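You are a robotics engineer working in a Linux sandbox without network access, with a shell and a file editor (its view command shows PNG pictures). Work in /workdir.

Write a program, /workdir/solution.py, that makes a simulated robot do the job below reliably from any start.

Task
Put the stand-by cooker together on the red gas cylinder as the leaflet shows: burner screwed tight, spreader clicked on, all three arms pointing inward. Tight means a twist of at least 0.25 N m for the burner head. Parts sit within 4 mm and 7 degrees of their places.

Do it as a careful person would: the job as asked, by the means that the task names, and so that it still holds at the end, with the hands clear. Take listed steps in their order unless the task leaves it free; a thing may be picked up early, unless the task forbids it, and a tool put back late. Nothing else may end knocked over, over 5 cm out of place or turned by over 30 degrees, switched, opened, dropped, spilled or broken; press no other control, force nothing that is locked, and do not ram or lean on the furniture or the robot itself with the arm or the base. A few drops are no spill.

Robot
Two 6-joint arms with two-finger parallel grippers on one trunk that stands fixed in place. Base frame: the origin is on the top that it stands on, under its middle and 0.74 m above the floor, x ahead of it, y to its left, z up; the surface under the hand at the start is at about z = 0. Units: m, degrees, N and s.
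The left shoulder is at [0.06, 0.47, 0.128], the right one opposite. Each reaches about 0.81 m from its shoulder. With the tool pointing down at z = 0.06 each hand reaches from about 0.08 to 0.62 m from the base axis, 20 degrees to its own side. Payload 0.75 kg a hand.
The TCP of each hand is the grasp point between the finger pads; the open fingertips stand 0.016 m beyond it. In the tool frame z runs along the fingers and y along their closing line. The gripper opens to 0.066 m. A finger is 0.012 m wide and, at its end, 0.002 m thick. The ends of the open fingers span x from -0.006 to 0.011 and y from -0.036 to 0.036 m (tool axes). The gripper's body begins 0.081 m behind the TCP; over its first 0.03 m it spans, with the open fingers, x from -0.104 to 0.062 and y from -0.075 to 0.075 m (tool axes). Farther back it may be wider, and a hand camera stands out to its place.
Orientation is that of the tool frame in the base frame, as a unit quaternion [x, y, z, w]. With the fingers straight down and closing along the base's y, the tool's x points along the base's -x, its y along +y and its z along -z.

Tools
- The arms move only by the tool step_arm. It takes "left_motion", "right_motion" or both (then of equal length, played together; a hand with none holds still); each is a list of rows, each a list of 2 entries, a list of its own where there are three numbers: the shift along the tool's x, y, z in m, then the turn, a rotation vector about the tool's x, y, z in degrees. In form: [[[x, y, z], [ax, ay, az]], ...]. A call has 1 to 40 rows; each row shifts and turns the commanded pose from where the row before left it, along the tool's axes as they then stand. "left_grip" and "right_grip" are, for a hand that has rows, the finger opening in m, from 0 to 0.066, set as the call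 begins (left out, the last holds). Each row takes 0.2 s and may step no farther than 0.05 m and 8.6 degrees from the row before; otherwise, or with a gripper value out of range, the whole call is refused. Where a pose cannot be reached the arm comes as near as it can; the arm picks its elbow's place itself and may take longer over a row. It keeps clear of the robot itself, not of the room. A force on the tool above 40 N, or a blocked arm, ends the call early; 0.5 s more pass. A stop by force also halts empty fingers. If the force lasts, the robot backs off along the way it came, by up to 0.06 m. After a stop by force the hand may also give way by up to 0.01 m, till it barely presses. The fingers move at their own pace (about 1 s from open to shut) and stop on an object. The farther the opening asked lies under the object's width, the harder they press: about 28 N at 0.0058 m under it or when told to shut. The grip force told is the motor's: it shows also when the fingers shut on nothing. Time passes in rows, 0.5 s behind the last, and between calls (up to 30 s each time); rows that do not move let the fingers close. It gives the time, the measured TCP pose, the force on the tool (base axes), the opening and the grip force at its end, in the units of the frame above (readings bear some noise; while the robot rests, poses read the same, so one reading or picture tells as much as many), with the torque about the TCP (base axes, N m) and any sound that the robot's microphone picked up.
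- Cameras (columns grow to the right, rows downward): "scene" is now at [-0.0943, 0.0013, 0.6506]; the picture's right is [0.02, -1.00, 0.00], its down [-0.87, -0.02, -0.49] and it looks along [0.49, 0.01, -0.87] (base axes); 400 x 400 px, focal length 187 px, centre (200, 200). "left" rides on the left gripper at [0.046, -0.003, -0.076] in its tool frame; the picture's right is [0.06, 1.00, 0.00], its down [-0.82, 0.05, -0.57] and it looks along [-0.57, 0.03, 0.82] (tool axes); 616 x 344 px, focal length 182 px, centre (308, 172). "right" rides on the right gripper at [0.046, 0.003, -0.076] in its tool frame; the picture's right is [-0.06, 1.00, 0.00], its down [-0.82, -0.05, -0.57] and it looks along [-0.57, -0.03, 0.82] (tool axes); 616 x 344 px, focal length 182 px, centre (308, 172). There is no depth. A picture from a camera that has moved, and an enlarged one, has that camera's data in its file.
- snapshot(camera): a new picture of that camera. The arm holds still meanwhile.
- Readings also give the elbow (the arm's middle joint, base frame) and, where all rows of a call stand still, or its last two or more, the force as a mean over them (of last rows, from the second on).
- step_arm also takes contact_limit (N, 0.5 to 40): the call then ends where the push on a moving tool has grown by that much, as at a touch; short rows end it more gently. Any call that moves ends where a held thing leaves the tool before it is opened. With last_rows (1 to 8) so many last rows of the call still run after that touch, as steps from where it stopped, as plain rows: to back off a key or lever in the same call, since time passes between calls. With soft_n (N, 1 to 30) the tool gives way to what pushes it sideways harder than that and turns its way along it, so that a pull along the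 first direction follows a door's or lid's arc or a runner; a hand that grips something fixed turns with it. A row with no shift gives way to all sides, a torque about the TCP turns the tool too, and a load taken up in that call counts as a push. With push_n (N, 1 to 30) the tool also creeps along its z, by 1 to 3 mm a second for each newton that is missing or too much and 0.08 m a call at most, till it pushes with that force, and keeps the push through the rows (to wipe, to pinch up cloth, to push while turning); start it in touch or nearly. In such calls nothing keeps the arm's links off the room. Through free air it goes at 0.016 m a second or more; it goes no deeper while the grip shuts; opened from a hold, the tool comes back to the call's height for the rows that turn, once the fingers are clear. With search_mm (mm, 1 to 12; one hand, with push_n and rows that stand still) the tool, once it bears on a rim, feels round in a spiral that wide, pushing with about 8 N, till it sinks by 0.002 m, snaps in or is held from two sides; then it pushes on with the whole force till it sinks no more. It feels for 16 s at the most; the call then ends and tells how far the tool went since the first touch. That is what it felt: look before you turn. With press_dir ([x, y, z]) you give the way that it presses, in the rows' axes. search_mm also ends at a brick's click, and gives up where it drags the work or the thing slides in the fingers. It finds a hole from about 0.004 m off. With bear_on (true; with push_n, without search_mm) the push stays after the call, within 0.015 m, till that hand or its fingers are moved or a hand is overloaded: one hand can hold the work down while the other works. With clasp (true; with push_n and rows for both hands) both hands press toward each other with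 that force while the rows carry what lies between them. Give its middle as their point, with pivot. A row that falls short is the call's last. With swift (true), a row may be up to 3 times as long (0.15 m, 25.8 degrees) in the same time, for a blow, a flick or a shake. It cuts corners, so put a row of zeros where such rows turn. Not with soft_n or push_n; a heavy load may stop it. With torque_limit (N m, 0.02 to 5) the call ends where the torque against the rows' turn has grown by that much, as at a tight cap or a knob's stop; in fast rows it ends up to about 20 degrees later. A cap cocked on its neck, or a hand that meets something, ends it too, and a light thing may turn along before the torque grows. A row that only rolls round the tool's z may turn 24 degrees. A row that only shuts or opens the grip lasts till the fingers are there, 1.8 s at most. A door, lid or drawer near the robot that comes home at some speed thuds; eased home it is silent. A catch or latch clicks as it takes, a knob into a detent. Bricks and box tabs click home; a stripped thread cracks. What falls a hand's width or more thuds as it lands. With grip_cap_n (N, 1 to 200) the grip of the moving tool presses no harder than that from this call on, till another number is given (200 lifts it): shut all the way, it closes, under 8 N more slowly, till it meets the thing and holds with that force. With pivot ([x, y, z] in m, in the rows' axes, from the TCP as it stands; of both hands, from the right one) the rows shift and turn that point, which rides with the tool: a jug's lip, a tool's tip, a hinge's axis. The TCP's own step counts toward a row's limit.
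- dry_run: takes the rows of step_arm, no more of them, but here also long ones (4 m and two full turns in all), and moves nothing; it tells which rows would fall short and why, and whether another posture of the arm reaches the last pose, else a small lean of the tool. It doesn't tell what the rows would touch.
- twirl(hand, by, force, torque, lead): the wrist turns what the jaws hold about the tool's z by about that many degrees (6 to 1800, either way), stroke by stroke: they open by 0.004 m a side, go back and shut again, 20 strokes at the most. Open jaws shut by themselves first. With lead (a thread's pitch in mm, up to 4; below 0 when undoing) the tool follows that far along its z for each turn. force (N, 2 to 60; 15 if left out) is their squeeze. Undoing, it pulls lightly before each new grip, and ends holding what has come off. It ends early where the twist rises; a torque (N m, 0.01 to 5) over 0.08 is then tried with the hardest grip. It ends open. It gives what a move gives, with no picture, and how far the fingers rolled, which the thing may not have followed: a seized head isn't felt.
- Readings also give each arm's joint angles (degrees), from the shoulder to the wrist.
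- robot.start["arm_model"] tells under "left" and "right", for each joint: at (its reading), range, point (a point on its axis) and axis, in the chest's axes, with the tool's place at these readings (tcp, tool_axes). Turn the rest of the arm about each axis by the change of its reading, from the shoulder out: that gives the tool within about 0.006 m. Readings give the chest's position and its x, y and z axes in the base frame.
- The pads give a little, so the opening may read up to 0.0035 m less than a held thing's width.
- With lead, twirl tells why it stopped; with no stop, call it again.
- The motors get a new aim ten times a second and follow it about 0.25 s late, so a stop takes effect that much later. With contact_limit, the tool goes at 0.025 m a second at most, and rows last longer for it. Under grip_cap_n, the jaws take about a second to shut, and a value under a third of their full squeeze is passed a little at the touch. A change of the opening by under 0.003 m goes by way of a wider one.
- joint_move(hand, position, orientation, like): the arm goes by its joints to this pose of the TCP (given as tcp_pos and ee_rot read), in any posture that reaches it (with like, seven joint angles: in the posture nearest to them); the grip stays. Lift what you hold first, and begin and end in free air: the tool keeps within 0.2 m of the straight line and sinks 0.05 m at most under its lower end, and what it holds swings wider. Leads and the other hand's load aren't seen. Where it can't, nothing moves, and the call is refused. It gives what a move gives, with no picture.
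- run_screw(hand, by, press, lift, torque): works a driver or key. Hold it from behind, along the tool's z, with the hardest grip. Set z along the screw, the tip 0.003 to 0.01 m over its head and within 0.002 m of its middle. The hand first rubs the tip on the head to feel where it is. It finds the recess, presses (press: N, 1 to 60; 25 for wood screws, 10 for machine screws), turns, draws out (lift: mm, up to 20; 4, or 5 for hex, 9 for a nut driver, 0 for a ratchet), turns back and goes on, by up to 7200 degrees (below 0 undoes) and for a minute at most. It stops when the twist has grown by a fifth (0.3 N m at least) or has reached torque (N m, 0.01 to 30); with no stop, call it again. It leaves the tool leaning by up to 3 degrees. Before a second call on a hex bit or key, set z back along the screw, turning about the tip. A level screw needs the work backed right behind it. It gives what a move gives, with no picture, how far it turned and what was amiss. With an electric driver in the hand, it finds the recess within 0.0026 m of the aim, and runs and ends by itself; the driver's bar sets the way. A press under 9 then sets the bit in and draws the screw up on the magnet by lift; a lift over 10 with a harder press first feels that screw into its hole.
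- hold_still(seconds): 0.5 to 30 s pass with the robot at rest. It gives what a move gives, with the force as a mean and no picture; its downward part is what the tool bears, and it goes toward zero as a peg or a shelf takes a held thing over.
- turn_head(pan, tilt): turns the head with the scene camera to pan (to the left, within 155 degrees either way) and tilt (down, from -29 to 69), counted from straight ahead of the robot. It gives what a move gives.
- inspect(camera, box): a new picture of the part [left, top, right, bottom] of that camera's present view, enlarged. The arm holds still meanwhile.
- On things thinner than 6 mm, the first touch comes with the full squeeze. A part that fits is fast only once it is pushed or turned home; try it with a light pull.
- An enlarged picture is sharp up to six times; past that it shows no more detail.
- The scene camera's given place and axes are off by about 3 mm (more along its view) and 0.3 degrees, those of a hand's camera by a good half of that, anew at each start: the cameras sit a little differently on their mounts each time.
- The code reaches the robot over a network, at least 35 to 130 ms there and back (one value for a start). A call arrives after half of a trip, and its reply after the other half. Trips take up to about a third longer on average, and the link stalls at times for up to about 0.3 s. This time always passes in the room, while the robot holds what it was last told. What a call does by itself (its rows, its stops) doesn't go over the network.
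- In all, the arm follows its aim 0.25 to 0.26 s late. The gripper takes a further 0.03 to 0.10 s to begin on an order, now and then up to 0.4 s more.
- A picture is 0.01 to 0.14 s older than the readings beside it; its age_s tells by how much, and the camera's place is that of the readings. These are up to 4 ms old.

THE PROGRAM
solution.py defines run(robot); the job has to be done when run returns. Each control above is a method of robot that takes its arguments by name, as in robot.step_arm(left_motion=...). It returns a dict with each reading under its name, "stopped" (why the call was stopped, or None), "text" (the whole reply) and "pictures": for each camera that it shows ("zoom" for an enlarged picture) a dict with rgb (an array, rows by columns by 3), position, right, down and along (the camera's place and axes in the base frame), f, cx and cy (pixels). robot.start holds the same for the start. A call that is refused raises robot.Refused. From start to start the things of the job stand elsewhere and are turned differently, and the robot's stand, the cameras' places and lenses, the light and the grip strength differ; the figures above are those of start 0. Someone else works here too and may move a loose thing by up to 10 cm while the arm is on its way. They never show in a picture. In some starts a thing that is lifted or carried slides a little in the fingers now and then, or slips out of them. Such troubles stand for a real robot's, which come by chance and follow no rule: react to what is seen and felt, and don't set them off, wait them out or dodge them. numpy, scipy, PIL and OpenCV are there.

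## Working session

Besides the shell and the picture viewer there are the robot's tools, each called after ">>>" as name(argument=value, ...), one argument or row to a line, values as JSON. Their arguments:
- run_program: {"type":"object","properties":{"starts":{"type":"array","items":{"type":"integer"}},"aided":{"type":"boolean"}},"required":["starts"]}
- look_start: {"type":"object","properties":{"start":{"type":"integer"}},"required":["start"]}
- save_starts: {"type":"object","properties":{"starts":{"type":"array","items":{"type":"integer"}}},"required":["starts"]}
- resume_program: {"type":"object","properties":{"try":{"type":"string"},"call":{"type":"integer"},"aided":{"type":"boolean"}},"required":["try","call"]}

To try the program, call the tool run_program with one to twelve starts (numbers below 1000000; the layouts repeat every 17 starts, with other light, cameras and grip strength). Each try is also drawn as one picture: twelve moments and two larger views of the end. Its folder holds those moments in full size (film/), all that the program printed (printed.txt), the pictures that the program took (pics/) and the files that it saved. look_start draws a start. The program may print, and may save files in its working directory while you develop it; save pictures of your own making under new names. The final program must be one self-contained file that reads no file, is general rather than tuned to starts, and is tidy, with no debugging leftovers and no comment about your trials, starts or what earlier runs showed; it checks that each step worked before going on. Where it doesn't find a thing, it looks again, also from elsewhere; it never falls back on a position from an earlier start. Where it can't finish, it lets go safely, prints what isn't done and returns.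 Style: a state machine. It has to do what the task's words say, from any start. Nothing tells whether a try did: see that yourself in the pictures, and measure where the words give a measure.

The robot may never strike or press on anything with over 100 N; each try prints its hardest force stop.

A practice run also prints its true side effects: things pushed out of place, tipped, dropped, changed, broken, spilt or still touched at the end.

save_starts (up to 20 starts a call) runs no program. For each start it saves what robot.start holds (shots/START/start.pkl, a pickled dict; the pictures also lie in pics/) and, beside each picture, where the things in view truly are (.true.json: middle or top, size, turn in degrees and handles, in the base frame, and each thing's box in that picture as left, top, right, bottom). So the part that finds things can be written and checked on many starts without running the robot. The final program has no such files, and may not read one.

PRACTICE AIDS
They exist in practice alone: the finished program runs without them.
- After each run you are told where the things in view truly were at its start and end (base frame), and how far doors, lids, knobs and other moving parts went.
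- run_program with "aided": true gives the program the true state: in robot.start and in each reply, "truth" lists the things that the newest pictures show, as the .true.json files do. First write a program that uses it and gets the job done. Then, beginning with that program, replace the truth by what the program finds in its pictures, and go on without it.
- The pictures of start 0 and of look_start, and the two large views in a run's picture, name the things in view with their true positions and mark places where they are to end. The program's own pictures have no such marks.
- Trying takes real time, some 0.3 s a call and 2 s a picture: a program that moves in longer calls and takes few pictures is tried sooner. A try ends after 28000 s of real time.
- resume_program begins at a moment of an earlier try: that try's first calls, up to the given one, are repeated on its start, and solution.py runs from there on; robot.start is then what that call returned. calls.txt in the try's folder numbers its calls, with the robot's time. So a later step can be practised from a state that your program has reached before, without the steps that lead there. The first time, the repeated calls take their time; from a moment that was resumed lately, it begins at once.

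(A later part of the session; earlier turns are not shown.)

```bash
cd /workdir/dev; cat p95_job.py; cat xlog.py
```

```text
# ---------------------------------------------------------------------------- the job

class Job:
    """The state machine.  Each state is a method that gives the next state; a setback leads to recover."""

    HEAD_ANGLES = [(8, 55), (25, 50), (-10, 62)]
    DITHER = np.array([(0, 0), (0, 0), (1, 0), (-1, 0), (0, 1), (0, -1), (1.5, 1.5), (-1.5, -1.5), (1.5, -1.5), (-1.5, 1.5)]) * MM
    TIGHT, PATIENCE = 0.55, 8

    def __init__(self, robot):
        self.robot, self.scene, self.camera = robot, Scene(), HeadCamera(robot)
        self.hands = [Hand(robot, name) for name in ('right', 'left')]
        self.planner = Planner(self.scene, self.hands)
        self.hand, self.move, self.origin, self.trouble = self.hands[0], None, None, None
        self.closeup = None
        self.calibrated, self.tight, self.clicked = [], False, False
        self.setbacks = Counter()

    def run(self):
        state = self.survey
        while state:
            try:
                state = state()
            except (Setback, self.robot.Refused) as trouble:
                print(f'{state.__name__}: {trouble}')
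                self.trouble, step = trouble, (self.undone + [None])[0]
                self.setbacks[step] += 1
                if self.setbacks[step] > self.PATIENCE:
                    state = None if state == self.give_up else self.give_up
                else:
                    state = self.choose if isinstance(trouble, Turned) else self.recover
        print('Not done: ' + ', '.join(self.undone) if self.undone else 'The cooker is put together.')

    @property
    def undone(self):
        scene = self.scene
        steps = [('wind shield on the stud', scene.shield in scene.mounted), ('burner head on the stud', scene.head in scene.mounted),
                 ('burner head screwed tight', self.tight), ('flame spreader clicked on', scene.spreader in scene.mounted)]
        steps += [(f'arm {k + 1} in its socket', k < sum(arm in scene.mounted for arm in scene.arms)) for k in range(3)]
        return [name for name, done in steps if not done]

    # ---- getting about

    def travel(self, goal, grip=None):
        """Takes the working hand, with what it holds, through free air to a posture."""
        hand, room = self.hand, self.scene.room()
        balls = np.vstack([hand_balls(max(hand.value('width'), grip or 0))]
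                          + [np.pad(apply(part.T, part.shape.skin), ((0, 0), (0, 1))) for part in self.scene.held if part.parent is hand.body])
        route = find_route(hand.joints, goal, lambda q: room.clearance(hand.balls_at(q, balls)))
        if hand.adrift:
            hand.resync()
        hand.follow(route, grip=grip)

    def park(self):
        if not self.hand.parked:
            self.travel(Hand.PARK)
            self.hand.parked = True

    def use(self, hand):
        if hand is not self.hand:
            self.park()
            self.hand = hand

    def withdraw(self, part):
        """Lets a part go and draws the hand back along its fingers."""
        self.hand.grip(part.parting)
        self.hand.line(part.backed(self.hand.pose), 0.012)

    # ---- finding things

    def survey(self):
        """Seeks all loose things with the head's camera."""
        scene = self.scene
        for hand in self.hands:
            self.use(hand)
            self.park()
        for angles in self.HEAD_ANGLES:
            self.camera.face(*angles)
            tiles = [self.camera.view(points) for points in Scene.TILES]
            scene.spot(scene.leaflet, self.camera, [self.camera.whole])
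            if scene.spot(scene.cylinder, self.camera, tiles):
                self.camera.correct(scene.cylinder)
            scene.spot(scene.holder, self.camera, tiles[::-1])
            for part in scene.parts:
                if part.parent is None and not (part.strayed and not part.known and scene.recall(part, self.camera)):
                    scene.spot(part, self.camera, tiles)
            if scene.cylinder.known and scene.holder.known and scene.leaflet.known:
                break
        for part in scene.parts:
            if part.parent is scene.cylinder and scene.seated(part, loose=True) and (part is not scene.spreader or self.clicked):
                scene.mount(part)
        if not scene.cylinder.known:
            raise Setback('the cylinder was not found')
        return self.calibrate

    def calibrate(self):
        """Learns each hand's errors from four unlike views of the cylinder."""
        cylinder = self.scene.cylinder
        for hand in self.hands:
            if hand in self.calibrated:
                continue
            self.use(hand)
            options, chosen, looks = self.planner.views(hand, cylinder, apply(cylinder.T, [0, 0, 0.14]), 0.22), [], []
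            for _ in range(min(4, len(options))):
                chosen.append(max(options, key=lambda o: min([np.linalg.norm(o[1] - c[1]) for c in chosen], default=0) / 30 - o[0]))
            for _, q, _ in sorted(chosen, key=lambda option: option[1][5]):
                self.travel(q, 0.066)
                looks.append((hand.view(), hand.joints))
            if len(looks) < 3 or hand.calibrate(looks, Body(self.scene.whole(cylinder), cylinder.T)) > 4:
                raise Setback(f'the {hand.name} hand could not be calibrated')
            self.calibrated.append(hand)
        return self.choose

    def search(self, thing):
        """Seeks a thing with the hands' cameras: first behind the cylinder, then all over the table."""
        behind = self.scene.cylinder.T[:3, 3] * 1.6 + 0.05 * UP
        for point in [behind, *itertools.product((0.45, 0.2), (0.25, 0.0, -0.2), (0.05,))]:
            options = [(o[0] + 3 * (1 - o[2][2]), (hand, o[1])) for hand in self.hands for o in self.planner.views(hand, thing, np.array(point), 0.26)]
            if options:
                hand, q = cheapest(options, '')
                self.use(hand)
                self.travel(q)
                if self.scene.spot(thing, hand, [hand.view()]):
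                    return
        raise Setback(f'the {thing.name} was not found')

    # ---- the steps

    def choose(self):
        """Goes to the leaflet's first step that isn't done."""
        scene = self.scene
        if scene.held:
            return self.carry
        if scene.head in scene.mounted and not self.tight:
            return self.screw
        loose = [part for part in scene.parts if part not in scene.mounted]
        if not loose:
            return self.finish
        for part in loose if loose[0] in scene.arms else loose[:1]:
            if not part.located:
                self.search(part.chain[-1])
        self.move = self.planner.arm_move() if loose[0] in scene.arms else self.planner.move(loose[0])
        return self.pick

    def approach(self, part, grasp, focus):
        """Brings the open fingers round a part; focus is the part, or the thing that it sits on."""
        hand, planned = self.hand, part.poised
        self.travel(hand.joints_for(part.backed(planned @ grasp)), part.opening)
        self.scene.sight(hand, focus)
        if gap(planned, part.poised)[1] > 12:
            raise Turned(f'the {part.name} lies otherwise than planned for')
        hand.line(part.backed(part.poised @ grasp), 0.012)
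        for back in (0.022, 0.0):
            hand.line(part.poised @ grasp @ shift(z=-back), 0.006)
            self.behold(part, focus)
        for _ in range(2):
            if gap(hand.pose, part.poised @ grasp)[0] > 2 * MM:
                hand.centre(np.zeros(3), (part.poised @ grasp)[:3, 3], 1.0 * MM, tries=3)
                self.behold(part, focus)

    def behold(self, part, focus):
        """Checks from close by where a part is."""
        view = self.hand.view(margin(apply(part.world, part.shape.corners), 0.025 if focus is not part else 0.008))
        matches = self.scene.refine([view], {focus: (2, np.minimum(focus.sway, 1.0) + 0.3)}, (2, 1.2, 0.8, 0.5))
        if max(matches.values()) < 0.4:
            raise Lost(focus)
        if matches[part] < 0.25:
            raise Lost(part)

    def close_on(self, part):
        self.hand.grip(0)
        if not self.holds(part):
            raise Setback(f'the fingers did not get hold of the {part.name}')

    def pick(self):
        hand, part, spin, grasp, _ = self.move
        self.use(hand)
        self.approach(part, spin @ grasp, part.chain[-1])
        self.close_on(part)
        self.origin = part.parent, part.world
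        off = inv(hand.pose) @ part.world @ spin @ grasp
        part.place(hand.pose @ pose(off[:3, 3] * [1, 0, 1], rotvec(off) * [0, 1, 0]) @ inv(grasp), hand.body)
        if part in self.scene.mounted:
            self.scene.mounted.remove(part)
        return self.lift

    def lift(self):
        """Raises the part in stages; an arm is put back if it slides in the fingers or takes the holder along."""
        (hand, part), (base, origin), start = self.move[:2], self.origin, self.hand.pose
        up = base.world[:3, 2] if base else UP
        for height in part.lifts:
            hand.line(pose(height * up) @ start, 0.008)
            view = self.gauge()
            risen = (part.world - origin)[:3, 3] @ up
            slid = base and (hand.pose - start)[:3, 3] @ up - risen > 0.01 and risen < 0.042
            if slid or base is self.scene.holder and self.scene.hoisted(view, height):
                hand.line(pose(-max(risen, 0) * up) @ hand.pose, 0.005)
                part.place(origin, base)
                self.withdraw(part)
                raise Setback(f'the {part.name} slid in the fingers' if slid else 'the holder came up with the arm')
        return self.carry

    def holds(self, part):
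        return part.widths[0] < self.hand.value('width') < part.widths[1]

    def gauge(self):
        """Checks that the part is in the fingers, and how; gives the view."""
        hand, part = self.move[:2]
        if not self.holds(part):
            raise Setback(f'the {part.name} is no longer held')
        view = hand.view(margin(apply(part.world, part.shape.corners), part.slide))
        if self.scene.gauge(view, part, self.move.grasp) < 0.3:
            raise Setback(f'the {part.name} is not seen in the fingers')
        return view

    def holding_at(self, height):
        """The tool pose that has the held part over its place, with its foot at a height on the cylinder."""
        return self.scene.cylinder.world @ self.move.place @ shift(z=height) @ inv(self.move.part.T)

    def carry(self):
        self.use(self.move.hand)
        try:
            self.move = self.planner.onward(self.move)
        except Setback:
            return self.lay
        self.travel(self.planner.lookout(self.move))
        self.scene.sight(self.hand, self.scene.cylinder)
        self.travel(self.hand.joints_for(self.holding_at(self.move.part.entry + HOVER)))
        self.gauge()
        return self.mate

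    @property
    def foot(self):
        """Where the held part's foot is, counted from its place and from the cylinder's bottom."""
        return (inv(self.scene.cylinder.world @ self.move.place) @ self.move.part.world)[:3, 3]

    def look(self):
        """Measures the held part against the cylinder; gives its foot."""
        hand, part, scene = self.hand, self.move.part, self.scene
        place = scene.cylinder.world @ self.move.place
        views = [hand.view(margin(apply(part.world, part.shape.corners), 0.04)), hand.view(margin(apply(place, [[0, 0, part.entry]]), 0.03))]
        matches = scene.refine(views, {part: (0.5, 0.5), scene.cylinder: (1.0, 0.2)})
        if matches.pop(part) < 0.3:
            raise Setback(f'the {part.name} has moved in the fingers')
        if max(matches.values()) < 0.25 or part in scene.arms and matches[scene.socket_at(self.move.place)] < 0.5:
            raise Lost(scene.cylinder)
        self.closeup = views[1]
        return self.foot

    def mate(self):
        """Sets the part on with light pecks, till it is seen to have entered."""
        hand, part, rise = self.hand, self.move.part, 2.5 * MM
        for offset in self.DITHER:
            hand.line(self.holding_at(part.entry + 3 * rise), 0.006)
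            foot = self.look()
            for _ in range(4):
                sinking = hand.slopes(part.T[:3, 3])[1]
                target = apply(self.scene.cylinder.world @ self.move.place, [*offset, part.entry]) + sinking / sinking[2] * rise
                miss = target - part.world[:3, 3]
                if np.linalg.norm(miss[:2]) < 0.5 * MM and abs(miss[2]) < 1.5 * MM:
                    break
                hand.centre(part.T[:3, 3], target, 0.3 * MM)
                foot = self.look()
            hand.dip(part.T[:3, 3], foot[2] - part.entry + 4.5 * MM)
            if self.look()[2] < part.entry - 2.2 * MM:
                return self.click if part is self.scene.spreader else self.lower
            hand.line(shift(z=3 * rise) @ hand.pose, 0.006)
            self.gauge()
        raise Setback(f'the {part.name} would not go in')

    def lower(self):
        """Lowers the part that has entered, a little at a time."""
        hand, part, stalls = self.hand, self.move.part, 0
        while stalls < 3:
            before = self.foot[2]
            if part in self.scene.arms and before < part.entry - 0.014 and not self.scene.sheathed(self.closeup, part):
                raise Lost(self.scene.cylinder)
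            if before < part.release + 2 * MM:
                return self.release
            hand.glide(hand.straight(self.holding_at(max(before - 0.009, part.release - MM))), 0.003, pause=3)
            stalls += before - self.look()[2] < 2 * MM
        raise Setback(f'the {part.name} sticks on its way down')

    def click(self):
        hand = self.hand
        for force in (14, 19, 25):
            hand.rest(12, push_n=force, press_dir=(-UP @ hand.pose[:3, :3]).tolist())
            if re.search('snap|click', hand.reply['text']):
                self.clicked = True
                return self.release
        raise Setback('the flame spreader did not click')

    def release(self):
        part, place = self.move.part, self.move.place
        height = min((inv(self.scene.cylinder.world) @ part.world)[2, 3], part.release)
        part.place(self.scene.cylinder.world @ place @ shift(z=height if part is self.scene.head else part.seat), self.scene.cylinder)
        self.withdraw(part)
        return self.check

    def inspect(self, part, place, loose):
        """Sees that a part sits in its place."""
        hand, scene = self.hand, self.scene
        scene.sight(hand, scene.cylinder)
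        if scene.fathom(hand.view(margin(apply(part.world, part.shape.corners), 0.015)), part, place) < 0.35:
            raise Lost(part)
        if not scene.seated(part, loose):
            raise Setback(f'the {part.name} does not sit right')
        scene.mount(part)

    def check(self):
        self.inspect(self.move.part, self.move.place, loose=True)
        return self.choose

    def lay(self):
        """Lays the held part on the table."""
        hand, part = self.move[:2]
        self.use(hand)
        tool = self.planner.laying(hand, part)
        self.travel(hand.joints_for(shift(z=0.06) @ tool))
        hand.glide(hand.straight(tool), 0.004, pause=3)
        self.scene.lose(part)
        hand.grip(part.opening)
        hand.glide(hand.straight(shift(z=0.06) @ hand.pose), 0.01, pause=3)
        return self.survey

    def screw(self):
        """Turns the burner head clockwise, stroke by stroke, till it resists."""
        scene, head = self.scene, self.scene.head
        hand, grasp, first, last = self.planner.stroke()
        self.use(hand)
        head.expect(turn('z', -heading(scene.cylinder.T[:3, 0])) @ shift(z=head.T[2, 3]), head.play)
        self.approach(head, turn('z', first) @ grasp, scene.cylinder)
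        for _ in range(int(2600 / (first - last)) + 1):
            self.close_on(head)
            start = hand.pose
            stopped = hand.glide(self.arc(start, last - first, 1.0), 0.03, pause=2, torque_limit=0.2)
            if stopped and 'torque' not in stopped:
                raise Setback(f'the {hand.name} hand was stopped: {stopped}')
            turned = wrap(heading(hand.pose[:3, 1]) - heading(start[:3, 1]) - (last - first) / 2) + (last - first) / 2
            head.expect(shift(z=max(head.T[2, 3] + head.pitch * turned / 360, head.seat) - head.T[2, 3]) @ head.T, head.play)
            if stopped and self.tighten():
                self.withdraw(head)
                self.inspect(head, np.eye(4), loose=False)
                self.tight = True
                return self.choose
            hand.grip(head.opening)
            hand.follow(self.arc(hand.pose, -turned, 0.0), 0.03)
            self.behold(head, scene.cylinder)
            spin = turn('z', first - heading(head.world[:3, 0]))
            hand.line(head.world @ spin @ grasp, 0.004)
        raise Setback('the burner head does not get tight')

    def arc(self, start, degrees, lead):
        """Joint waypoints that swing the tool round the cylinder's axis."""
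        C = self.scene.cylinder.world
        swings = np.linspace(0, degrees, int(abs(degrees) / 10) + 2)[1:]
        return self.hand.trace([C @ shift(z=lead * (Head.pitch * a / 360 - MM)) @ turn('z', a) @ inv(C) @ start for a in swings])

    def tighten(self):
        """Turns on in small steps; tells whether the head has come tight."""
        hand, C = self.hand, self.scene.cylinder.world
        for _ in range(14):
            if hand.play([C @ turn('z', -2) @ inv(C) @ hand.aim] * 4):
                return False
            if hand.twist > self.TIGHT:
                return True
        return False

    # ---- ends and setbacks

    def finish(self):
        self.park()

    def recover(self):
        """Gets the hand clear, with its part if it still has it, and looks at everything anew."""
        hand, scene = self.hand, self.scene
        self.planner.shunned.append((hand, hand.joints))
        if isinstance(self.trouble, Lost):
            scene.lose(self.trouble.thing)
        carried = [part for part in scene.held if part.parent is hand.body]
        if carried and not self.holds(carried[0]):
            scene.lose(carried.pop())
        if hand.pose[2, 3] < 0.3 and not hand.parked:
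            if not carried:
                hand.grip(min(0.066, max(hand.value('width') + 0.012, 0.02)))
            clear = shift(z=0.045) @ hand.pose if carried else hand.pose @ shift(z=-0.06)
            hand.glide(hand.straight(clear), 0.01, pause=3)
        return self.survey

    def give_up(self):
        self.recover()
        if self.scene.held:
            self.lay()
        self.park()


def run(robot):
    Job(robot).run()


# ======== dev logging (not part of the final program)
import pickle, time, traceback, functools
np.set_printoptions(precision=1, suppress=True, linewidth=200)
LOG = None
JOB = [None]
NCALL = [0]
def log(*a):
    global LOG
    if LOG is None: LOG = open('log.txt', 'w')
    print(*a, file=LOG, flush=True)
def v6(T): return np.r_[T[:3, 3] / MM, rotvec(T) / DEG]
NV = [0]
def show(view, bodies, name=''):
    im = cv2.resize(view.rgb, None, fx=1.3, fy=1.3, interpolation=cv2.INTER_CUBIC)
    for i, b in enumerate(bodies):
        rows = view.outline(b, [*bodies, view.carrier])
        for p in view.marks(b.world, rows)[0]:
            q = p * 1.3 - 0.5
            if np.abs(q).max() < 1e4: cv2.circle(im, (int(q[0] * 16), int(q[1] * 16)), 13, [(0, 255, 0), (0, 255, 255), (255, 0, 255), (255, 255, 0)][i % 4], -1, cv2.LINE_AA, 4)
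    NV[0] += 1
    cv2.imwrite(f'v{NV[0]:03d}_{name.replace(" ", "")}.jpg', im[..., ::-1], [cv2.IMWRITE_JPEG_QUALITY, 85])
    return f'v{NV[0]:03d}'
def snap(view, name):
    sc = JOB[0].scene
    tag = show(view, [t for t in sc.things if t.located or t.parent is not None and t.parent.parent is None and not isinstance(t.parent, Thing)], name)
    pickle.dump(dict(rgb=cv2.imencode('.png', view.rgb)[1], f=view.f, c=view.centre, carrier=view.carrier.world, mount=view.mount, width=JOB[0].hand.value('width'),
                     things=[(t.world, t.located, sc.things.index(t.parent) if t.parent in sc.things else None if t.parent is None else 'hand') for t in sc.things],
                     grasp=JOB[0].move and JOB[0].move.grasp), open(f'{tag}.pkl', 'wb'))
    return tag
def patch(cls, name):
    def deco(f):
        old = getattr(cls, name)
        @functools.wraps(old)
        def new(self, *a, **k): return f(old, self, *a, **k)
        setattr(cls, name, new)
    return deco
class Counting:
    def __init__(self, robot): self._r = robot
    def __getattr__(self, n):
        f = getattr(self._r, n)
        if n in ('start', 'Refused') or not callable(f): return f
        def g(**k):
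            NCALL[0] += 1
            r = f(**k)
            if 'truth' in r:
                for t in r['truth']: TRUTH[t['name']] = t
            return r
        return g
TRUTH = {}
@patch(Hand, 'call')
def _(old, h, control, **k):
    r = old(h, control, **k)
    extra = [l for l in h.reply['text'].split('\n') if 'heard' in l or 'push' in l or 'felt' in l]
    opts = {a: b for a, b in k.items() if a in ('contact_limit', 'torque_limit', 'push_n') or 'grip' in a}
    log(f"      #{NCALL[0]} {h.name[0]} {control[:4]}{len(k.get(h.name + '_motion', []))} {opts or ''} t={h.reply['t']:.0f} p={h.pose[:3, 3] / MM} F={np.array(h.value('ft_force'))} tw={h.twist:.2f} r={h.joints[5]:.1f} w={h.value('width') / MM:.1f} {(r or '')[:90]} {extra or ''}")
    return r
@patch(Hand, 'glide')
def _(old, h, route, *a, **k):
    q0 = h.joints; r = old(h, route, *a, **k)
    f = lambda v: ' '.join(f'{x:.2f}' for x in v)
    last = route[-2] if len(route) > 1 else q0
    log(f"        J {h.name[0]} {int(bool(r))} {int(bool(JOB[0].scene.held))} q {f(h.joints)} went {f(route[-1] - last)} lag {f(h.linkage.inverse(h.aim) - h.joints)} err {f(h.joints - route[-1])} mm {(h.pose - h.pose_at(route[-1]))[:3, 3] / MM}")
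    return r
for _n in 'survey calibrate search choose pick lift lay carry mate lower click release check screw tighten finish recover give_up'.split():
    if hasattr(Job, _n):
        @patch(Job, _n)
        def _(old, job, *a, n=_n):
            m = job.move
            log(f"== {n} #{NCALL[0]} t={max(h.reply['t'] for h in job.hands):.0f} real={time.time() - T0[0]:.0f}" + (f" {m.hand.name} {m.part.name} grasp{v6(m.grasp)} place{v6(m.place)}" if n in ('pick', 'mate') else ''))
            try: return old(job, *a)
            except Exception as e:
                log('!!', n, repr(e) if isinstance(e, Setback) else traceback.format_exc()); raise
@patch(Scene, 'spot')
def _(old, sc, thing, camera, views):
    r = old(sc, thing, camera, views); log('  spot', thing.name, r, v6(thing.world)); return r
_sweep = sweep
def sweep(view, shape, poses, shifts, step, *a, **k):
    t = time.time(); r = _sweep(view, shape, poses, shifts, step, *a, **k)
    log(f'     sweep {len(poses)}x{len(shifts)} {time.time() - t:.1f}s', [(round(float(m), 2), (b.T[:3, 3] / MM).round().tolist()) for m, b in r[:3]]); LASTVIEW[0] = view
    return r
LASTVIEW = [None]
_orient = orient
def orient(view, body, *a, **k):
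    T = view.carrier.T; r = _orient(view, body, *a, **k); log('   orient', round(r, 2), v6(inv(T) @ view.carrier.T), show(view, [body, view.carrier], 'orient')); return r
@patch(Hand, 'calibrate')
def _(old, h, looks, body):
    r = old(h, looks, body); log('  calibrated', h.name, round(r, 1), h.trim, 'mount', v6(h.mount @ inv(h.read_mount))); return r
@patch(Scene, 'sight')
def _(old, sc, hand, thing, *a, **k):
    T = thing.world
    try: return old(sc, hand, thing, *a, **k)
    finally: log('  sight', thing.name, v6(thing.world), 'moved', (thing.world - T)[:3, 3] / MM, snap(LASTVIEW[0], 'sight_' + thing.name))
@patch(Scene, 'refine')
def _(old, sc, views, doubts, *a, **k):
    before = [t.T for t in doubts]; r = old(sc, views, doubts, *a, **k)
    log('  refine', [f'{t.name[:4]} {v6(inv(B) @ t.T)}' for t, B in zip(doubts, before)], ' '.join(f'{t.name.split()[-1][:2]}{m * 100:.0f}' for t, m in r.items() if m), snap(views[-1], 'refine')); return r
LIKES = []
@patch(View, 'likeness')
def _(old, v, *a, **k):
    r = old(v, *a, **k); LIKES.append(r); return r
@patch(Scene, 'seek')
def _(old, sc, *a, **k):
    LIKES.clear(); r = old(sc, *a, **k)
    if r != LIKES[0]: log('  JUMP', a[1].name, 'stay', round(LIKES[0], 2), 'to', round(r, 2))
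    return r
@patch(Scene, 'gauge')
def _(old, sc, view, part, grasp):
    T = part.T @ grasp; r = old(sc, view, part, grasp); log('  gauge', round(r, 2), v6(T), '->', v6(part.T @ grasp), snap(view, 'gauge')); return r
@patch(Scene, 'fathom')
def _(old, sc, view, part, place):
    r = old(sc, view, part, place); log('  fathom', round(r, 2), v6(inv(place) @ part.T), snap(view, 'fathom')); return r
@patch(Scene, 'hoisted')
def _(old, sc, view, height):
    r = old(sc, view, height); log('  hoisted', r); return r
@patch(Scene, 'sheathed')
def _(old, sc, view, arm):
    r = old(sc, view, arm); log('  sheathed', r); return r
@patch(Scene, 'swivel')
def _(old, sc, view):
    T = sc.cylinder.T; old(sc, view); d = v6(inv(T) @ sc.cylinder.T)
    if abs(d[5]) > 0.01: log('  SWIVEL', d)
@patch(Scene, 'recall')
def _(old, sc, part, camera):
    r = old(sc, part, camera); log('  recall', part.name, r); return r
@patch(Job, 'look')
def _(old, job):
    r = old(job); log('  LOOK', r / MM, 'tilt', v6(inv(job.scene.cylinder.world @ job.move.place) @ job.move.part.world)[3:]); return r
T0 = [0]
Job.PATIENCE = 3
def run(robot):
    robot = Counting(robot)
    if 'RESUME' in globals():
        robot.start = dict(robot.start, pictures={c: robot.snapshot(camera=c)['pictures'][c] for c in ('left', 'right')})
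        if 'arm_model' not in robot.start: robot.start['arm_model'] = pickle.load(open('/workdir/shots/15/start.pkl', 'rb'))['arm_model']
    T0[0] = time.time(); JOB[0] = job = Job(robot)
    for name in globals().get('RESUME', ()):
        part = getattr(job.scene, name); part.parent = job.scene.cylinder; part.expect(shift(z=part.seat), part.play); job.scene.mounted.append(part)
        job.tight |= name == 'head'
    try: job.run()
    except Exception: log(traceback.format_exc()); print('CRASH', traceback.format_exc()[-300:])
    finally: log('END', job.undone, dict(job.setbacks), f'real={time.time() - T0[0]:.0f} calls={NCALL[0]}')
```

```bash
cd /workdir; cat dev/lg.sh dev/ed.py dev/pm.py dev/tp.sh; for s in 225 226 227 228 233 230; do echo == $s; grep -E '^== (screw|tighten|choose)' runs/031_start$s/log.txt | head -30 | tr '\n' ';' | cut -c1-700; echo; done
```

```text
#!/bin/bash
# lg.sh RUN FROMCALL TOCALL [grep -v pattern]
awk -v a=$2 -v b=$3 '{ if (match($0,/#[0-9]+/)) n=substr($0,RSTART+1,RLENGTH-1)+0; if (n>=a && n<=b) print }' /workdir/runs/$1*/log.txt | grep -Ev "${4:-^ +J |sweep|spot}" | sed -E 's/ +/ /g; s/\[ /[/g; s/ \]/]/g' | cut -c1-${W:-170}
def ed(f,*pairs):
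    s=open('/workdir/dev/'+f).read()
    for a,b in zip(pairs[::2],pairs[1::2]):
        assert s.count(a)==1,(s.count(a),a)
        s=s.replace(a,b)
    open('/workdir/dev/'+f,'w').write(s)
def cut(f,a,b,new):
    s=open('/workdir/dev/'+f).read(); assert s.count(a)==1,(s.count(a),a)
    i=s.index(a); j=s.index(b,i+len(a)) if b else len(s)
    open('/workdir/dev/'+f,'w').write(s[:i]+new+s[j:])
# pm.py width run:id ... -> /tmp/g.png   (overlay jpgs from several runs)
import sys,glob
sys.path.insert(0,'/workdir/dev')
from util import *
w=int(sys.argv[1]); ims=[]
for a in sys.argv[2:]:
    r,ids=a.split(':'); run=sorted(glob.glob(f'/workdir/runs/{r}'))[0]
    for x in ids.split(','):
        lo,_,hi=x.partition('-')
        for k in range(int(lo),int(hi or lo)+1):
            for f in glob.glob(f'{run}/v{k:03d}_*.jpg'):
                im=np.array(Image.open(f)); ims.append(label(cv2.resize(im,(w,int(w*im.shape[0]/im.shape[1])),interpolation=cv2.INTER_AREA),r[-7:]+' '+f.split('/')[-1][:-4]))
sheet(ims,'/tmp/g.png',1620)
python3 t_plan.py 0 1 2 3 4 5 6 7 8 > /tmp/a.txt 2>&1 & python3 t_plan.py 9 10 11 12 13 14 15 16 > /tmp/b.txt 2>&1; wait; cat /tmp/a.txt /tmp/b.txt | grep -v 'leaflet True'
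== 225
== choose #31 t=87 real=350;== choose #92 t=184 real=482;== choose #140 t=249 real=569;== screw #140 t=249 real=569;== tighten #183 t=393 real=731;== choose #192 t=403 real=751;== choose #253 t=483 real=851;== choose #299 t=557 real=966;== choose #427 t=720 real=1179;== choose #492 t=813 real=1306;

== 226
== choose #53 t=125 real=391;== choose #101 t=211 real=515;== choose #138 t=262 real=586;== screw #138 t=262 real=586;== choose #152 t=286 real=621;== screw #152 t=286 real=621;== choose #166 t=314 real=653;== screw #166 t=314 real=653;== tighten #217 t=468 real=815;== tighten #237 t=496 real=853;== tighten #257 t=526 real=893;== tighten #277 t=556 real=936;== tighten #297 t=585 real=979;== tighten #317 t=613 real=1018;== tighten #337 t=642 real=1054;== tighten #357 t=671 real=1090;== choose #371 t=688 real=1117;== choose #399 t=729 real=1163;== choose #488 t=850 real=1310;== choose #556 t=948 real=1454;== choose #646 t=1065 real=1589;== choose #693 t=1144 real=1672;== choose #878 t=1379 rea

== 227
== choose #33 t=83 real=280;== choose #84 t=172 real=413;== choose #167 t=280 real=577;== screw #167 t=280 real=577;== tighten #209 t=434 real=745;== choose #224 t=453 real=780;== choose #284 t=540 real=882;== choose #347 t=637 real=1029;== choose #441 t=768 real=1197;== choose #483 t=840 real=1297;

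== 228
== choose #34 t=83 real=287;== choose #74 t=150 real=413;== choose #110 t=204 real=509;== screw #110 t=204 real=509;== tighten #151 t=345 real=660;== choose #159 t=354 real=676;== choose #216 t=431 real=786;== choose #247 t=478 real=844;== choose #291 t=554 real=956;== choose #349 t=643 real=1091;== choose #412 t=732 real=1225;== choose #517 t=853 real=1411;== choose #556 t=912 real=1488;

== 233
== choose #32 t=84 real=341;== choose #87 t=171 real=460;== choose #139 t=241 real=558;== screw #139 t=241 real=558;== tighten #185 t=388 real=718;== choose #197 t=403 real=744;== choose #231 t=457 real=812;== choose #256 t=498 real=854;== choose #316 t=586 real=982;== choose #374 t=667 real=1099;== choose #420 t=746 real=1213;== choose #463 t=818 real=1309;

== 230
== choose #31 t=81 real=323;== choose #117 t=204 real=496;== choose #172 t=274 real=591;== screw #172 t=274 real=591;== choose #186 t=297 real=618;== screw #186 t=297 real=618;== tighten #195 t=324 real=640;== tighten #215 t=356 real=678;== tighten #243 t=417 real=744;== tighten #263 t=450 real=773;== tighten #291 t=508 real=828;== tighten #319 t=566 real=894;== choose #343 t=589 real=935;== screw #343 t=589 real=935;== choose #355 t=603 real=967;== screw #355 t=603 real=967;
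```

```bash
cd /workdir; W=200 dev/lg.sh 031_start226 176 372 '^ +J |sweep|spot|snapshot' | awk 'NR<110' | cut -c1-190
```

```text
 #176 l step1 {'left_grip': 0.066} t=346 p=[379.3 61.7 213.9] F=[-7.1 8.8 -4.4] tw=0.04 r=-83.9 w=66.2 
 #177 l step28 t=353 p=[380.5 57.3 211.6] F=[3.9 -5.8 4.1] tw=-0.04 r=79.5 w=66.2 
 refine ['cyli [-0.3 -0.3 0.3 -0.1 0.1 -0.1]'] cy14 sh76 he54 so56 v045
 #179 l step6 t=355 p=[377.8 60.2 212.3] F=[-2.7 2.8 -3.1] tw=-0.04 r=80.1 w=66.2 
 #180 l step1 {'left_grip': 0} t=356 p=[377.5 59.1 214.6] F=[-0.6 -0.6 -0.1] tw=-0.02 r=80.0 w=50.6 
 #181 l step26 {'torque_limit': 0.2} t=362 p=[379. 59.1 213.2] F=[-10.8 11.3 -0.9] tw=0.00 r=-83.0 w=50.8 
 #182 l step1 {'left_grip': 0.066} t=363 p=[379.4 59.3 213.2] F=[-6.5 6.8 -3.5] tw=0.00 r=-82.9 w=65.5 
 #183 l step28 t=370 p=[376.5 61. 214.] F=[-7.5 11.4 -6.2] tw=0.01 r=80.1 w=65.5 
 refine ['cyli [-0.1 0.2 -0.1 -0.1 -0. -0.1]'] cy16 sh74 he58 so74 v046
 #185 l step6 t=372 p=[379.1 60. 216.] F=[-6.2 10.1 -4.] tw=-0.07 r=80.4 w=65.5 
 #186 l step1 {'left_grip': 0} t=374 p=[379.9 59.1 216.1] F=[-1.2 3.6 0.6] tw=0.06 r=80.6 w=50.5 
 #187 l step26 {'torque_limit': 0.2} t=381 p=[376.5 58.7 215.1] F=[-10.8 11.4 0.] tw=0.09 r=-81.7 w=50.6 
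 #188 l step1 {'left_grip': 0.066} t=382 p=[377.9 58.7 214.6] F=[-5.4 7. -2.4] tw=0.01 r=-82.3 w=65.4 
 #189 l step27 t=388 p=[380.8 59.6 213.1] F=[2.1 -1.3 3.1] tw=-0.04 r=80.2 w=65.4 
 refine ['cyli [-1.2 0.7 -0.1 -0. -0. -0.2]'] cy21 sh73 he58 so46 v047
 #191 l step6 t=391 p=[376. 59.5 217.9] F=[9.7 -12.8 4.3] tw=0.01 r=80.3 w=65.4 
 #192 l step1 {'left_grip': 0} t=392 p=[376.3 59. 218.] F=[13.1 -17.5 7.3] tw=-0.06 r=80.4 w=50.9 
 #193 l step26 {'torque_limit': 0.2} t=398 p=[378.4 60.8 217.2] F=[-3.6 3.9 -0.3] tw=0.04 r=-82.4 w=50.9 
 #194 l step1 {'left_grip': 0.066} t=399 p=[378.4 60.8 217.1] F=[-3.2 4. -0.2] tw=0.01 r=-82.9 w=66.1 
 #195 l step27 t=405 p=[375.7 58.7 217.2] F=[-8. 11.9 -5.6] tw=-0.01 r=80.1 w=66.1 
 refine ['cyli [0.2 -0.3 0.2 -0. -0. -0.1]'] cy18 sh75 he62 so74 v048
 #197 l step5 t=407 p=[376. 58.6 217.2] F=[-3.7 4.9 -2.] tw=-0.02 r=80.2 w=66.1 
 #198 l step1 {'left_grip': 0} t=409 p=[376.3 58.4 217.1] F=[-4.2 5.8 1.] tw=0.06 r=80.6 w=51.3 
 #199 l step26 {'torque_limit': 0.2} t=418 p=[378.3 61.2 216.] F=[-7.1 5.9 -1.] tw=0.16 r=-82.0 w=51.3 
 #200 l step1 {'left_grip': 0.066} t=419 p=[378.6 61.7 214.3] F=[-5. 5.3 -1.3] tw=0.01 r=-83.2 w=66.1 
 #201 l step27 t=425 p=[376.3 57.7 212.5] F=[-8.6 11.5 -6.] tw=-0.03 r=79.5 w=66.1 
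 refine ['cyli [-0.5 0.2 -0.2 0. 0.1 -0.1]'] cy15 sh76 he57 so65 v049
 #203 l step5 t=427 p=[377.1 59.5 214.7] F=[-7.6 8.6 -5.3] tw=-0.02 r=80.3 w=66.1 
 #204 l step1 {'left_grip': 0} t=429 p=[377.3 59.2 214.7] F=[-3.1 3.4 0.1] tw=0.01 r=80.7 w=50.8 
 #205 l step26 {'torque_limit': 0.2} t=437 p=[377.3 59.8 213.6] F=[-5.9 5.9 -0.1] tw=0.16 r=-81.8 w=50.7 
 #206 l step1 {'left_grip': 0.066} t=438 p=[377. 60.7 212.4] F=[-7.3 9. -4.3] tw=-0.00 r=-82.3 w=65.6 
 #207 l step27 t=444 p=[377.2 58.5 211.6] F=[-7.7 10.9 -6.] tw=-0.01 r=80.3 w=65.6 
 refine ['cyli [-0. -0.1 0.1 0. -0. 0.1]'] cy16 sh75 he55 so56 v050
 #209 l step5 t=446 p=[377.1 60. 213.5] F=[-0.3 0.5 -1.6] tw=-0.02 r=79.9 w=65.6 
 #210 l step1 {'left_grip': 0} t=448 p=[376.8 59.7 215.1] F=[-5.9 8.3 -5.4] tw=-0.03 r=79.9 w=50.2 
 #211 l step26 {'torque_limit': 0.2} t=455 p=[377.3 60.1 213.7] F=[-8.9 10.7 0.5] tw=0.14 r=-82.6 w=50.1 
 #212 l step1 {'left_grip': 0.066} t=456 p=[378.8 60.9 212.8] F=[-6.9 7.9 -3.] tw=0.01 r=-83.3 w=65.9 
 #213 l step27 t=462 p=[375.6 59.1 210.4] F=[-7.6 10.7 -5.5] tw=-0.02 r=79.6 w=65.9 
 refine ['cyli [-0. 0.5 0. -0.1 -0. -0.]'] cy15 sh74 he57 so62 v051
 #215 l step6 t=465 p=[376.2 59.3 212.9] F=[-9.3 10.3 -5.7] tw=0.01 r=80.2 w=65.9 
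 #216 l step1 {'left_grip': 0} t=466 p=[376.5 58.8 213.] F=[-9. 12.4 -1.7] tw=0.07 r=80.9 w=50.9 
 #217 l step26 {'torque_limit': 0.2} t=468 p=[376.2 59.2 212.9] F=[-3.8 6.5 -1.4] tw=-0.11 r=62.2 w=50.9 stopped in row 4 (left hand): the torque grew by the amount asked; the commanded pose
== tighten #217 t=468 real=815
 #218 l step4 t=469 p=[376.3 59.2 212.9] F=[0.8 -1.9 1.4] tw=0.16 r=61.6 w=50.9 
 #219 l step4 t=471 p=[376.2 59.1 212.9] F=[0.1 0.6 1.3] tw=0.18 r=60.1 w=50.9 
 #220 l step4 t=472 p=[377.2 59.4 212.8] F=[1.4 -3.6 5.1] tw=0.08 r=57.4 w=50.9 
 #221 l step4 t=474 p=[378.6 59.7 212.7] F=[4.1 -6.9 7.4] tw=0.11 r=55.5 w=50.9 
 #222 l step4 t=475 p=[378.6 59.9 212.7] F=[4.2 -5.8 5.9] tw=0.07 r=53.1 w=50.9 
 #223 l step4 t=476 p=[378.6 59.9 212.8] F=[-5.7 8.3 -2.4] tw=0.11 r=51.2 w=50.9 
 #224 l step4 t=478 p=[378.6 60. 212.7] F=[-2.7 3.3 -0.1] tw=0.13 r=49.6 w=50.9 
 #225 l step4 t=479 p=[378.6 60. 212.7] F=[5.4 -7.6 7.2] tw=0.18 r=47.6 w=50.9 
 #226 l step4 t=481 p=[378.5 60.1 212.6] F=[6.3 -10.8 8.9] tw=-0.06 r=44.5 w=50.9 
 #227 l step4 t=482 p=[378.5 60.1 212.7] F=[1. -2.5 0.4] tw=0.12 r=43.2 w=50.9 
 #228 l step4 t=483 p=[378.5 60.1 212.6] F=[4.4 -6.6 7.1] tw=0.10 r=41.6 w=50.9 
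 #229 l step4 t=485 p=[378.5 60.1 212.5] F=[4.8 -7. 6.9] tw=0.17 r=39.6 w=50.9 
 #230 l step4 t=486 p=[378.5 60.2 212.4] F=[5.6 -9. 8.7] tw=-0.04 r=36.5 w=50.9 
 #231 l step4 t=488 p=[378.5 60.2 212.5] F=[-1.7 2. -0.2] tw=0.07 r=35.4 w=50.9 
 #232 l step1 {'left_grip': 0.066} t=489 p=[378.9 59.6 212.1] F=[3.7 -6.5 2.5] tw=-0.02 r=34.4 w=65.9 
 #233 l step7 t=491 p=[377.1 60.2 221.8] F=[-6.3 8.8 -4.8] tw=-0.03 r=54.4 w=65.9 
 refine ['cyli [2.9 0.8 -0.6 0.1 0. -1.5]'] cy12 sh73 he56 so84 so79 v052
 #235 l step8 t=493 p=[379. 58.5 219.] F=[2.2 -3.2 3.] tw=-0.00 r=80.5 w=65.9 
 #236 l step1 {'left_grip': 0} t=495 p=[378.8 59.3 218.8] F=[-4.4 6.6 0.2] tw=-0.01 r=80.6 w=50.3 
 #237 l step26 {'torque_limit': 0.2} t=496 p=[378.7 59.5 218.7] F=[-6.9 10.8 -8.9] tw=-0.05 r=76.0 w=50.3 stopped in row 3 (left hand): the torque grew by the amount asked; the commanded pos
== tighten #237 t=496 real=853
 #238 l step4 t=498 p=[378.7 59.5 218.7] F=[0.5 -2.2 1.6] tw=0.18 r=75.3 w=50.3 
 #239 l step4 t=499 p=[378.6 59.5 218.6] F=[5.8 -8.8 10.3] tw=0.04 r=73.1 w=50.3 
 #240 l step4 t=501 p=[378.6 59.4 218.5] F=[4.5 -6.8 8.2] tw=0.16 r=71.5 w=50.3 
 #241 l step4 t=502 p=[378.6 59.6 218.6] F=[8. -11.2 9.3] tw=-0.04 r=68.4 w=50.3 
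 #242 l step4 t=503 p=[378.6 59.6 218.5] F=[7.1 -9.3 8.8] tw=0.05 r=67.0 w=50.3 
 #243 l step4 t=505 p=[378.5 59.6 218.5] F=[7.4 -11.6 9.7] tw=-0.09 r=64.5 w=50.3 
 #244 l step4 t=506 p=[378.6 59.7 218.5] F=[-3.8 4.7 -2.7] tw=0.18 r=63.6 w=50.3 
 #245 l step4 t=508 p=[379. 59.9 218.4] F=[0.1 -1.4 3.2] tw=0.01 r=60.9 w=50.3 
 #246 l step4 t=509 p=[379. 59.9 218.5] F=[5.8 -9.7 9.5] tw=-0.00 r=59.0 w=50.3 
 #247 l step4 t=510 p=[378.8 59.9 218.7] F=[5. -8. 9.7] tw=0.01 r=56.6 w=50.3 
 #248 l step4 t=512 p=[378.8 59.9 218.8] F=[-4.5 4.2 -3.] tw=0.18 r=55.5 w=50.3 
 #249 l step4 t=513 p=[380.6 60.3 218.6] F=[3.7 -7.5 6.] tw=0.16 r=53.2 w=50.3 
 #250 l step4 t=515 p=[380.6 60.5 218.6] F=[0. 0.9 -1.5] tw=0.19 r=51.7 w=50.3 
 #251 l step4 t=516 p=[382. 61.1 218.4] F=[4.7 -7.6 6.2] tw=0.20 r=49.0 w=50.3 
 #252 l step1 {'left_grip': 0.066} t=517 p=[382.5 60.3 218.6] F=[3.2 -5.9 2.8] tw=0.03 r=48.6 w=65.9 
 #253 l step5 t=519 p=[382.3 59.9 221.2] F=[-8.2 10.6 -6.5] tw=-0.05 r=53.0 w=65.9 
 refine ['cyli [2.1 1.6 -0.4 0. 0.2 -1.6]'] cy15 sh71 he53 so42 so63 v053
 #255 l step8 t=522 p=[383. 59.8 218.1] F=[-5.3 7.1 -2.5] tw=0.00 r=79.5 w=65.9 
 #256 l step1 {'left_grip': 0} t=523 p=[382.7 60.2 218.1] F=[-11.5 15.2 -0.7] tw=0.06 r=79.9 w=50.8 
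 #257 l step26 {'torque_limit': 0.2} t=526 p=[383.3 61.7 218.2] F=[-5.9 6.4 -0.7] tw=-0.09 r=31.0 w=50.8 stopped in row 8 (left hand): the torque grew by the amount asked; the commanded pose
== tighten #257 t=526 real=893
 #258 l step4 t=527 p=[383.3 61.7 218.2] F=[-2.5 3. -0.4] tw=0.04 r=31.0 w=50.8 
 #259 l step4 t=528 p=[383.3 61.7 218.2] F=[-4.6 5.8 -0.4] tw=0.12 r=28.8 w=50.8 
 #260 l step4 t=530 p=[383.3 61.7 218.1] F=[0.8 -1.7 2.3] tw=0.18 r=27.2 w=50.8 
 #261 l step4 t=531 p=[383.4 61.8 218.1] F=[2.2 -2.8 4.] tw=0.17 r=25.0 w=50.8 
 #262 l step4 t=533 p=[383.3 61.8 218.1] F=[-1. 0.9 0.3] tw=0.07 r=22.4 w=50.8 
 #263 l step4 t=534 p=[383.3 61.8 218.1] F=[0.7 -0.5 2.7] tw=0.17 r=20.8 w=50.8 
 #264 l step4 t=536 p=[383.4 61.8 218.1] F=[-3. 4.7 -0.8] tw=0.14 r=18.9 w=50.8 
 #265 l step4 t=537 p=[383.6 61.8 218.1] F=[2. -3.5 7.2] tw=0.14 r=16.5 w=50.8 
 #266 l step4 t=538 p=[383.6 61.9 218.1] F=[-6.1 8.8 0.2] tw=0.20 r=14.6 w=50.7 
 #267 l step4 t=540 p=[383.6 61.9 218.1] F=[-2.8 4.6 -1.] tw=0.20 r=12.7 w=50.7 
 #268 l step4 t=541 p=[383.7 61.9 218.1] F=[-4.8 5.6 0.2] tw=0.23 r=10.5 w=50.5 
 #269 l step4 t=543 p=[383.7 62. 218.1] F=[-0.2 -0.7 2.9] tw=0.11 r=7.9 w=50.5 
 #270 l step4 t=544 p=[383.7 62. 218.] F=[4.1 -4.5 9.] tw=0.16 r=6.4 w=50.5 
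 #271 l step4 t=546 p=[383.7 62. 218.] F=[2.1 -3.5 7.6] tw=0.07 r=3.9 w=50.5 
 #272 l step1 {'left_grip': 0.066} t=546 p=[385.7 62. 216.3] F=[-2.2 2.8 -3.2] tw=0.03 r=3.1 w=65.5 
 #273 l step12 t=550 p=[383.8 62.8 221.4] F=[-2. 3.5 -0.7] tw=-0.04 r=53.8 w=65.5 
 refine ['cyli [1.8 0. -0.6 -0.1 -0.1 -1.1]'] cy17 sh69 he55 so41 so68 v054
 #275 l step8 t=552 p=[384.5 61.3 218.6] F=[-8.5 11.1 -5.9] tw=0.00 r=79.7 w=65.5 
 #276 l step1 {'left_grip': 0} t=554 p=[384.6 61.1 218.7] F=[2.8 -3.8 7.2] tw=-0.01 r=80.3 w=50.6 
 #277 l step26 {'torque_limit': 0.2} t=556 p=[386.4 61.3 219.] F=[-5. 6.4 -6.7] tw=-0.13 r=52.6 w=50.6 stopped in row 7 (left hand): the torque grew by the amount asked; the commanded pose i
== tighten #277 t=556 real=936
 #278 l step4 t=557 p=[386.5 61.2 219.] F=[-4.7 4.9 -4.7] tw=0.12 r=52.2 w=50.6 
 #279 l step4 t=559 p=[386.5 61.2 218.8] F=[4. -6.8 8.8] tw=0.15 r=50.6 w=50.6 
 #280 l step4 t=560 p=[386.9 61.4 218.8] F=[6.6 -9.3 10.8] tw=-0.04 r=47.3 w=50.6 
```

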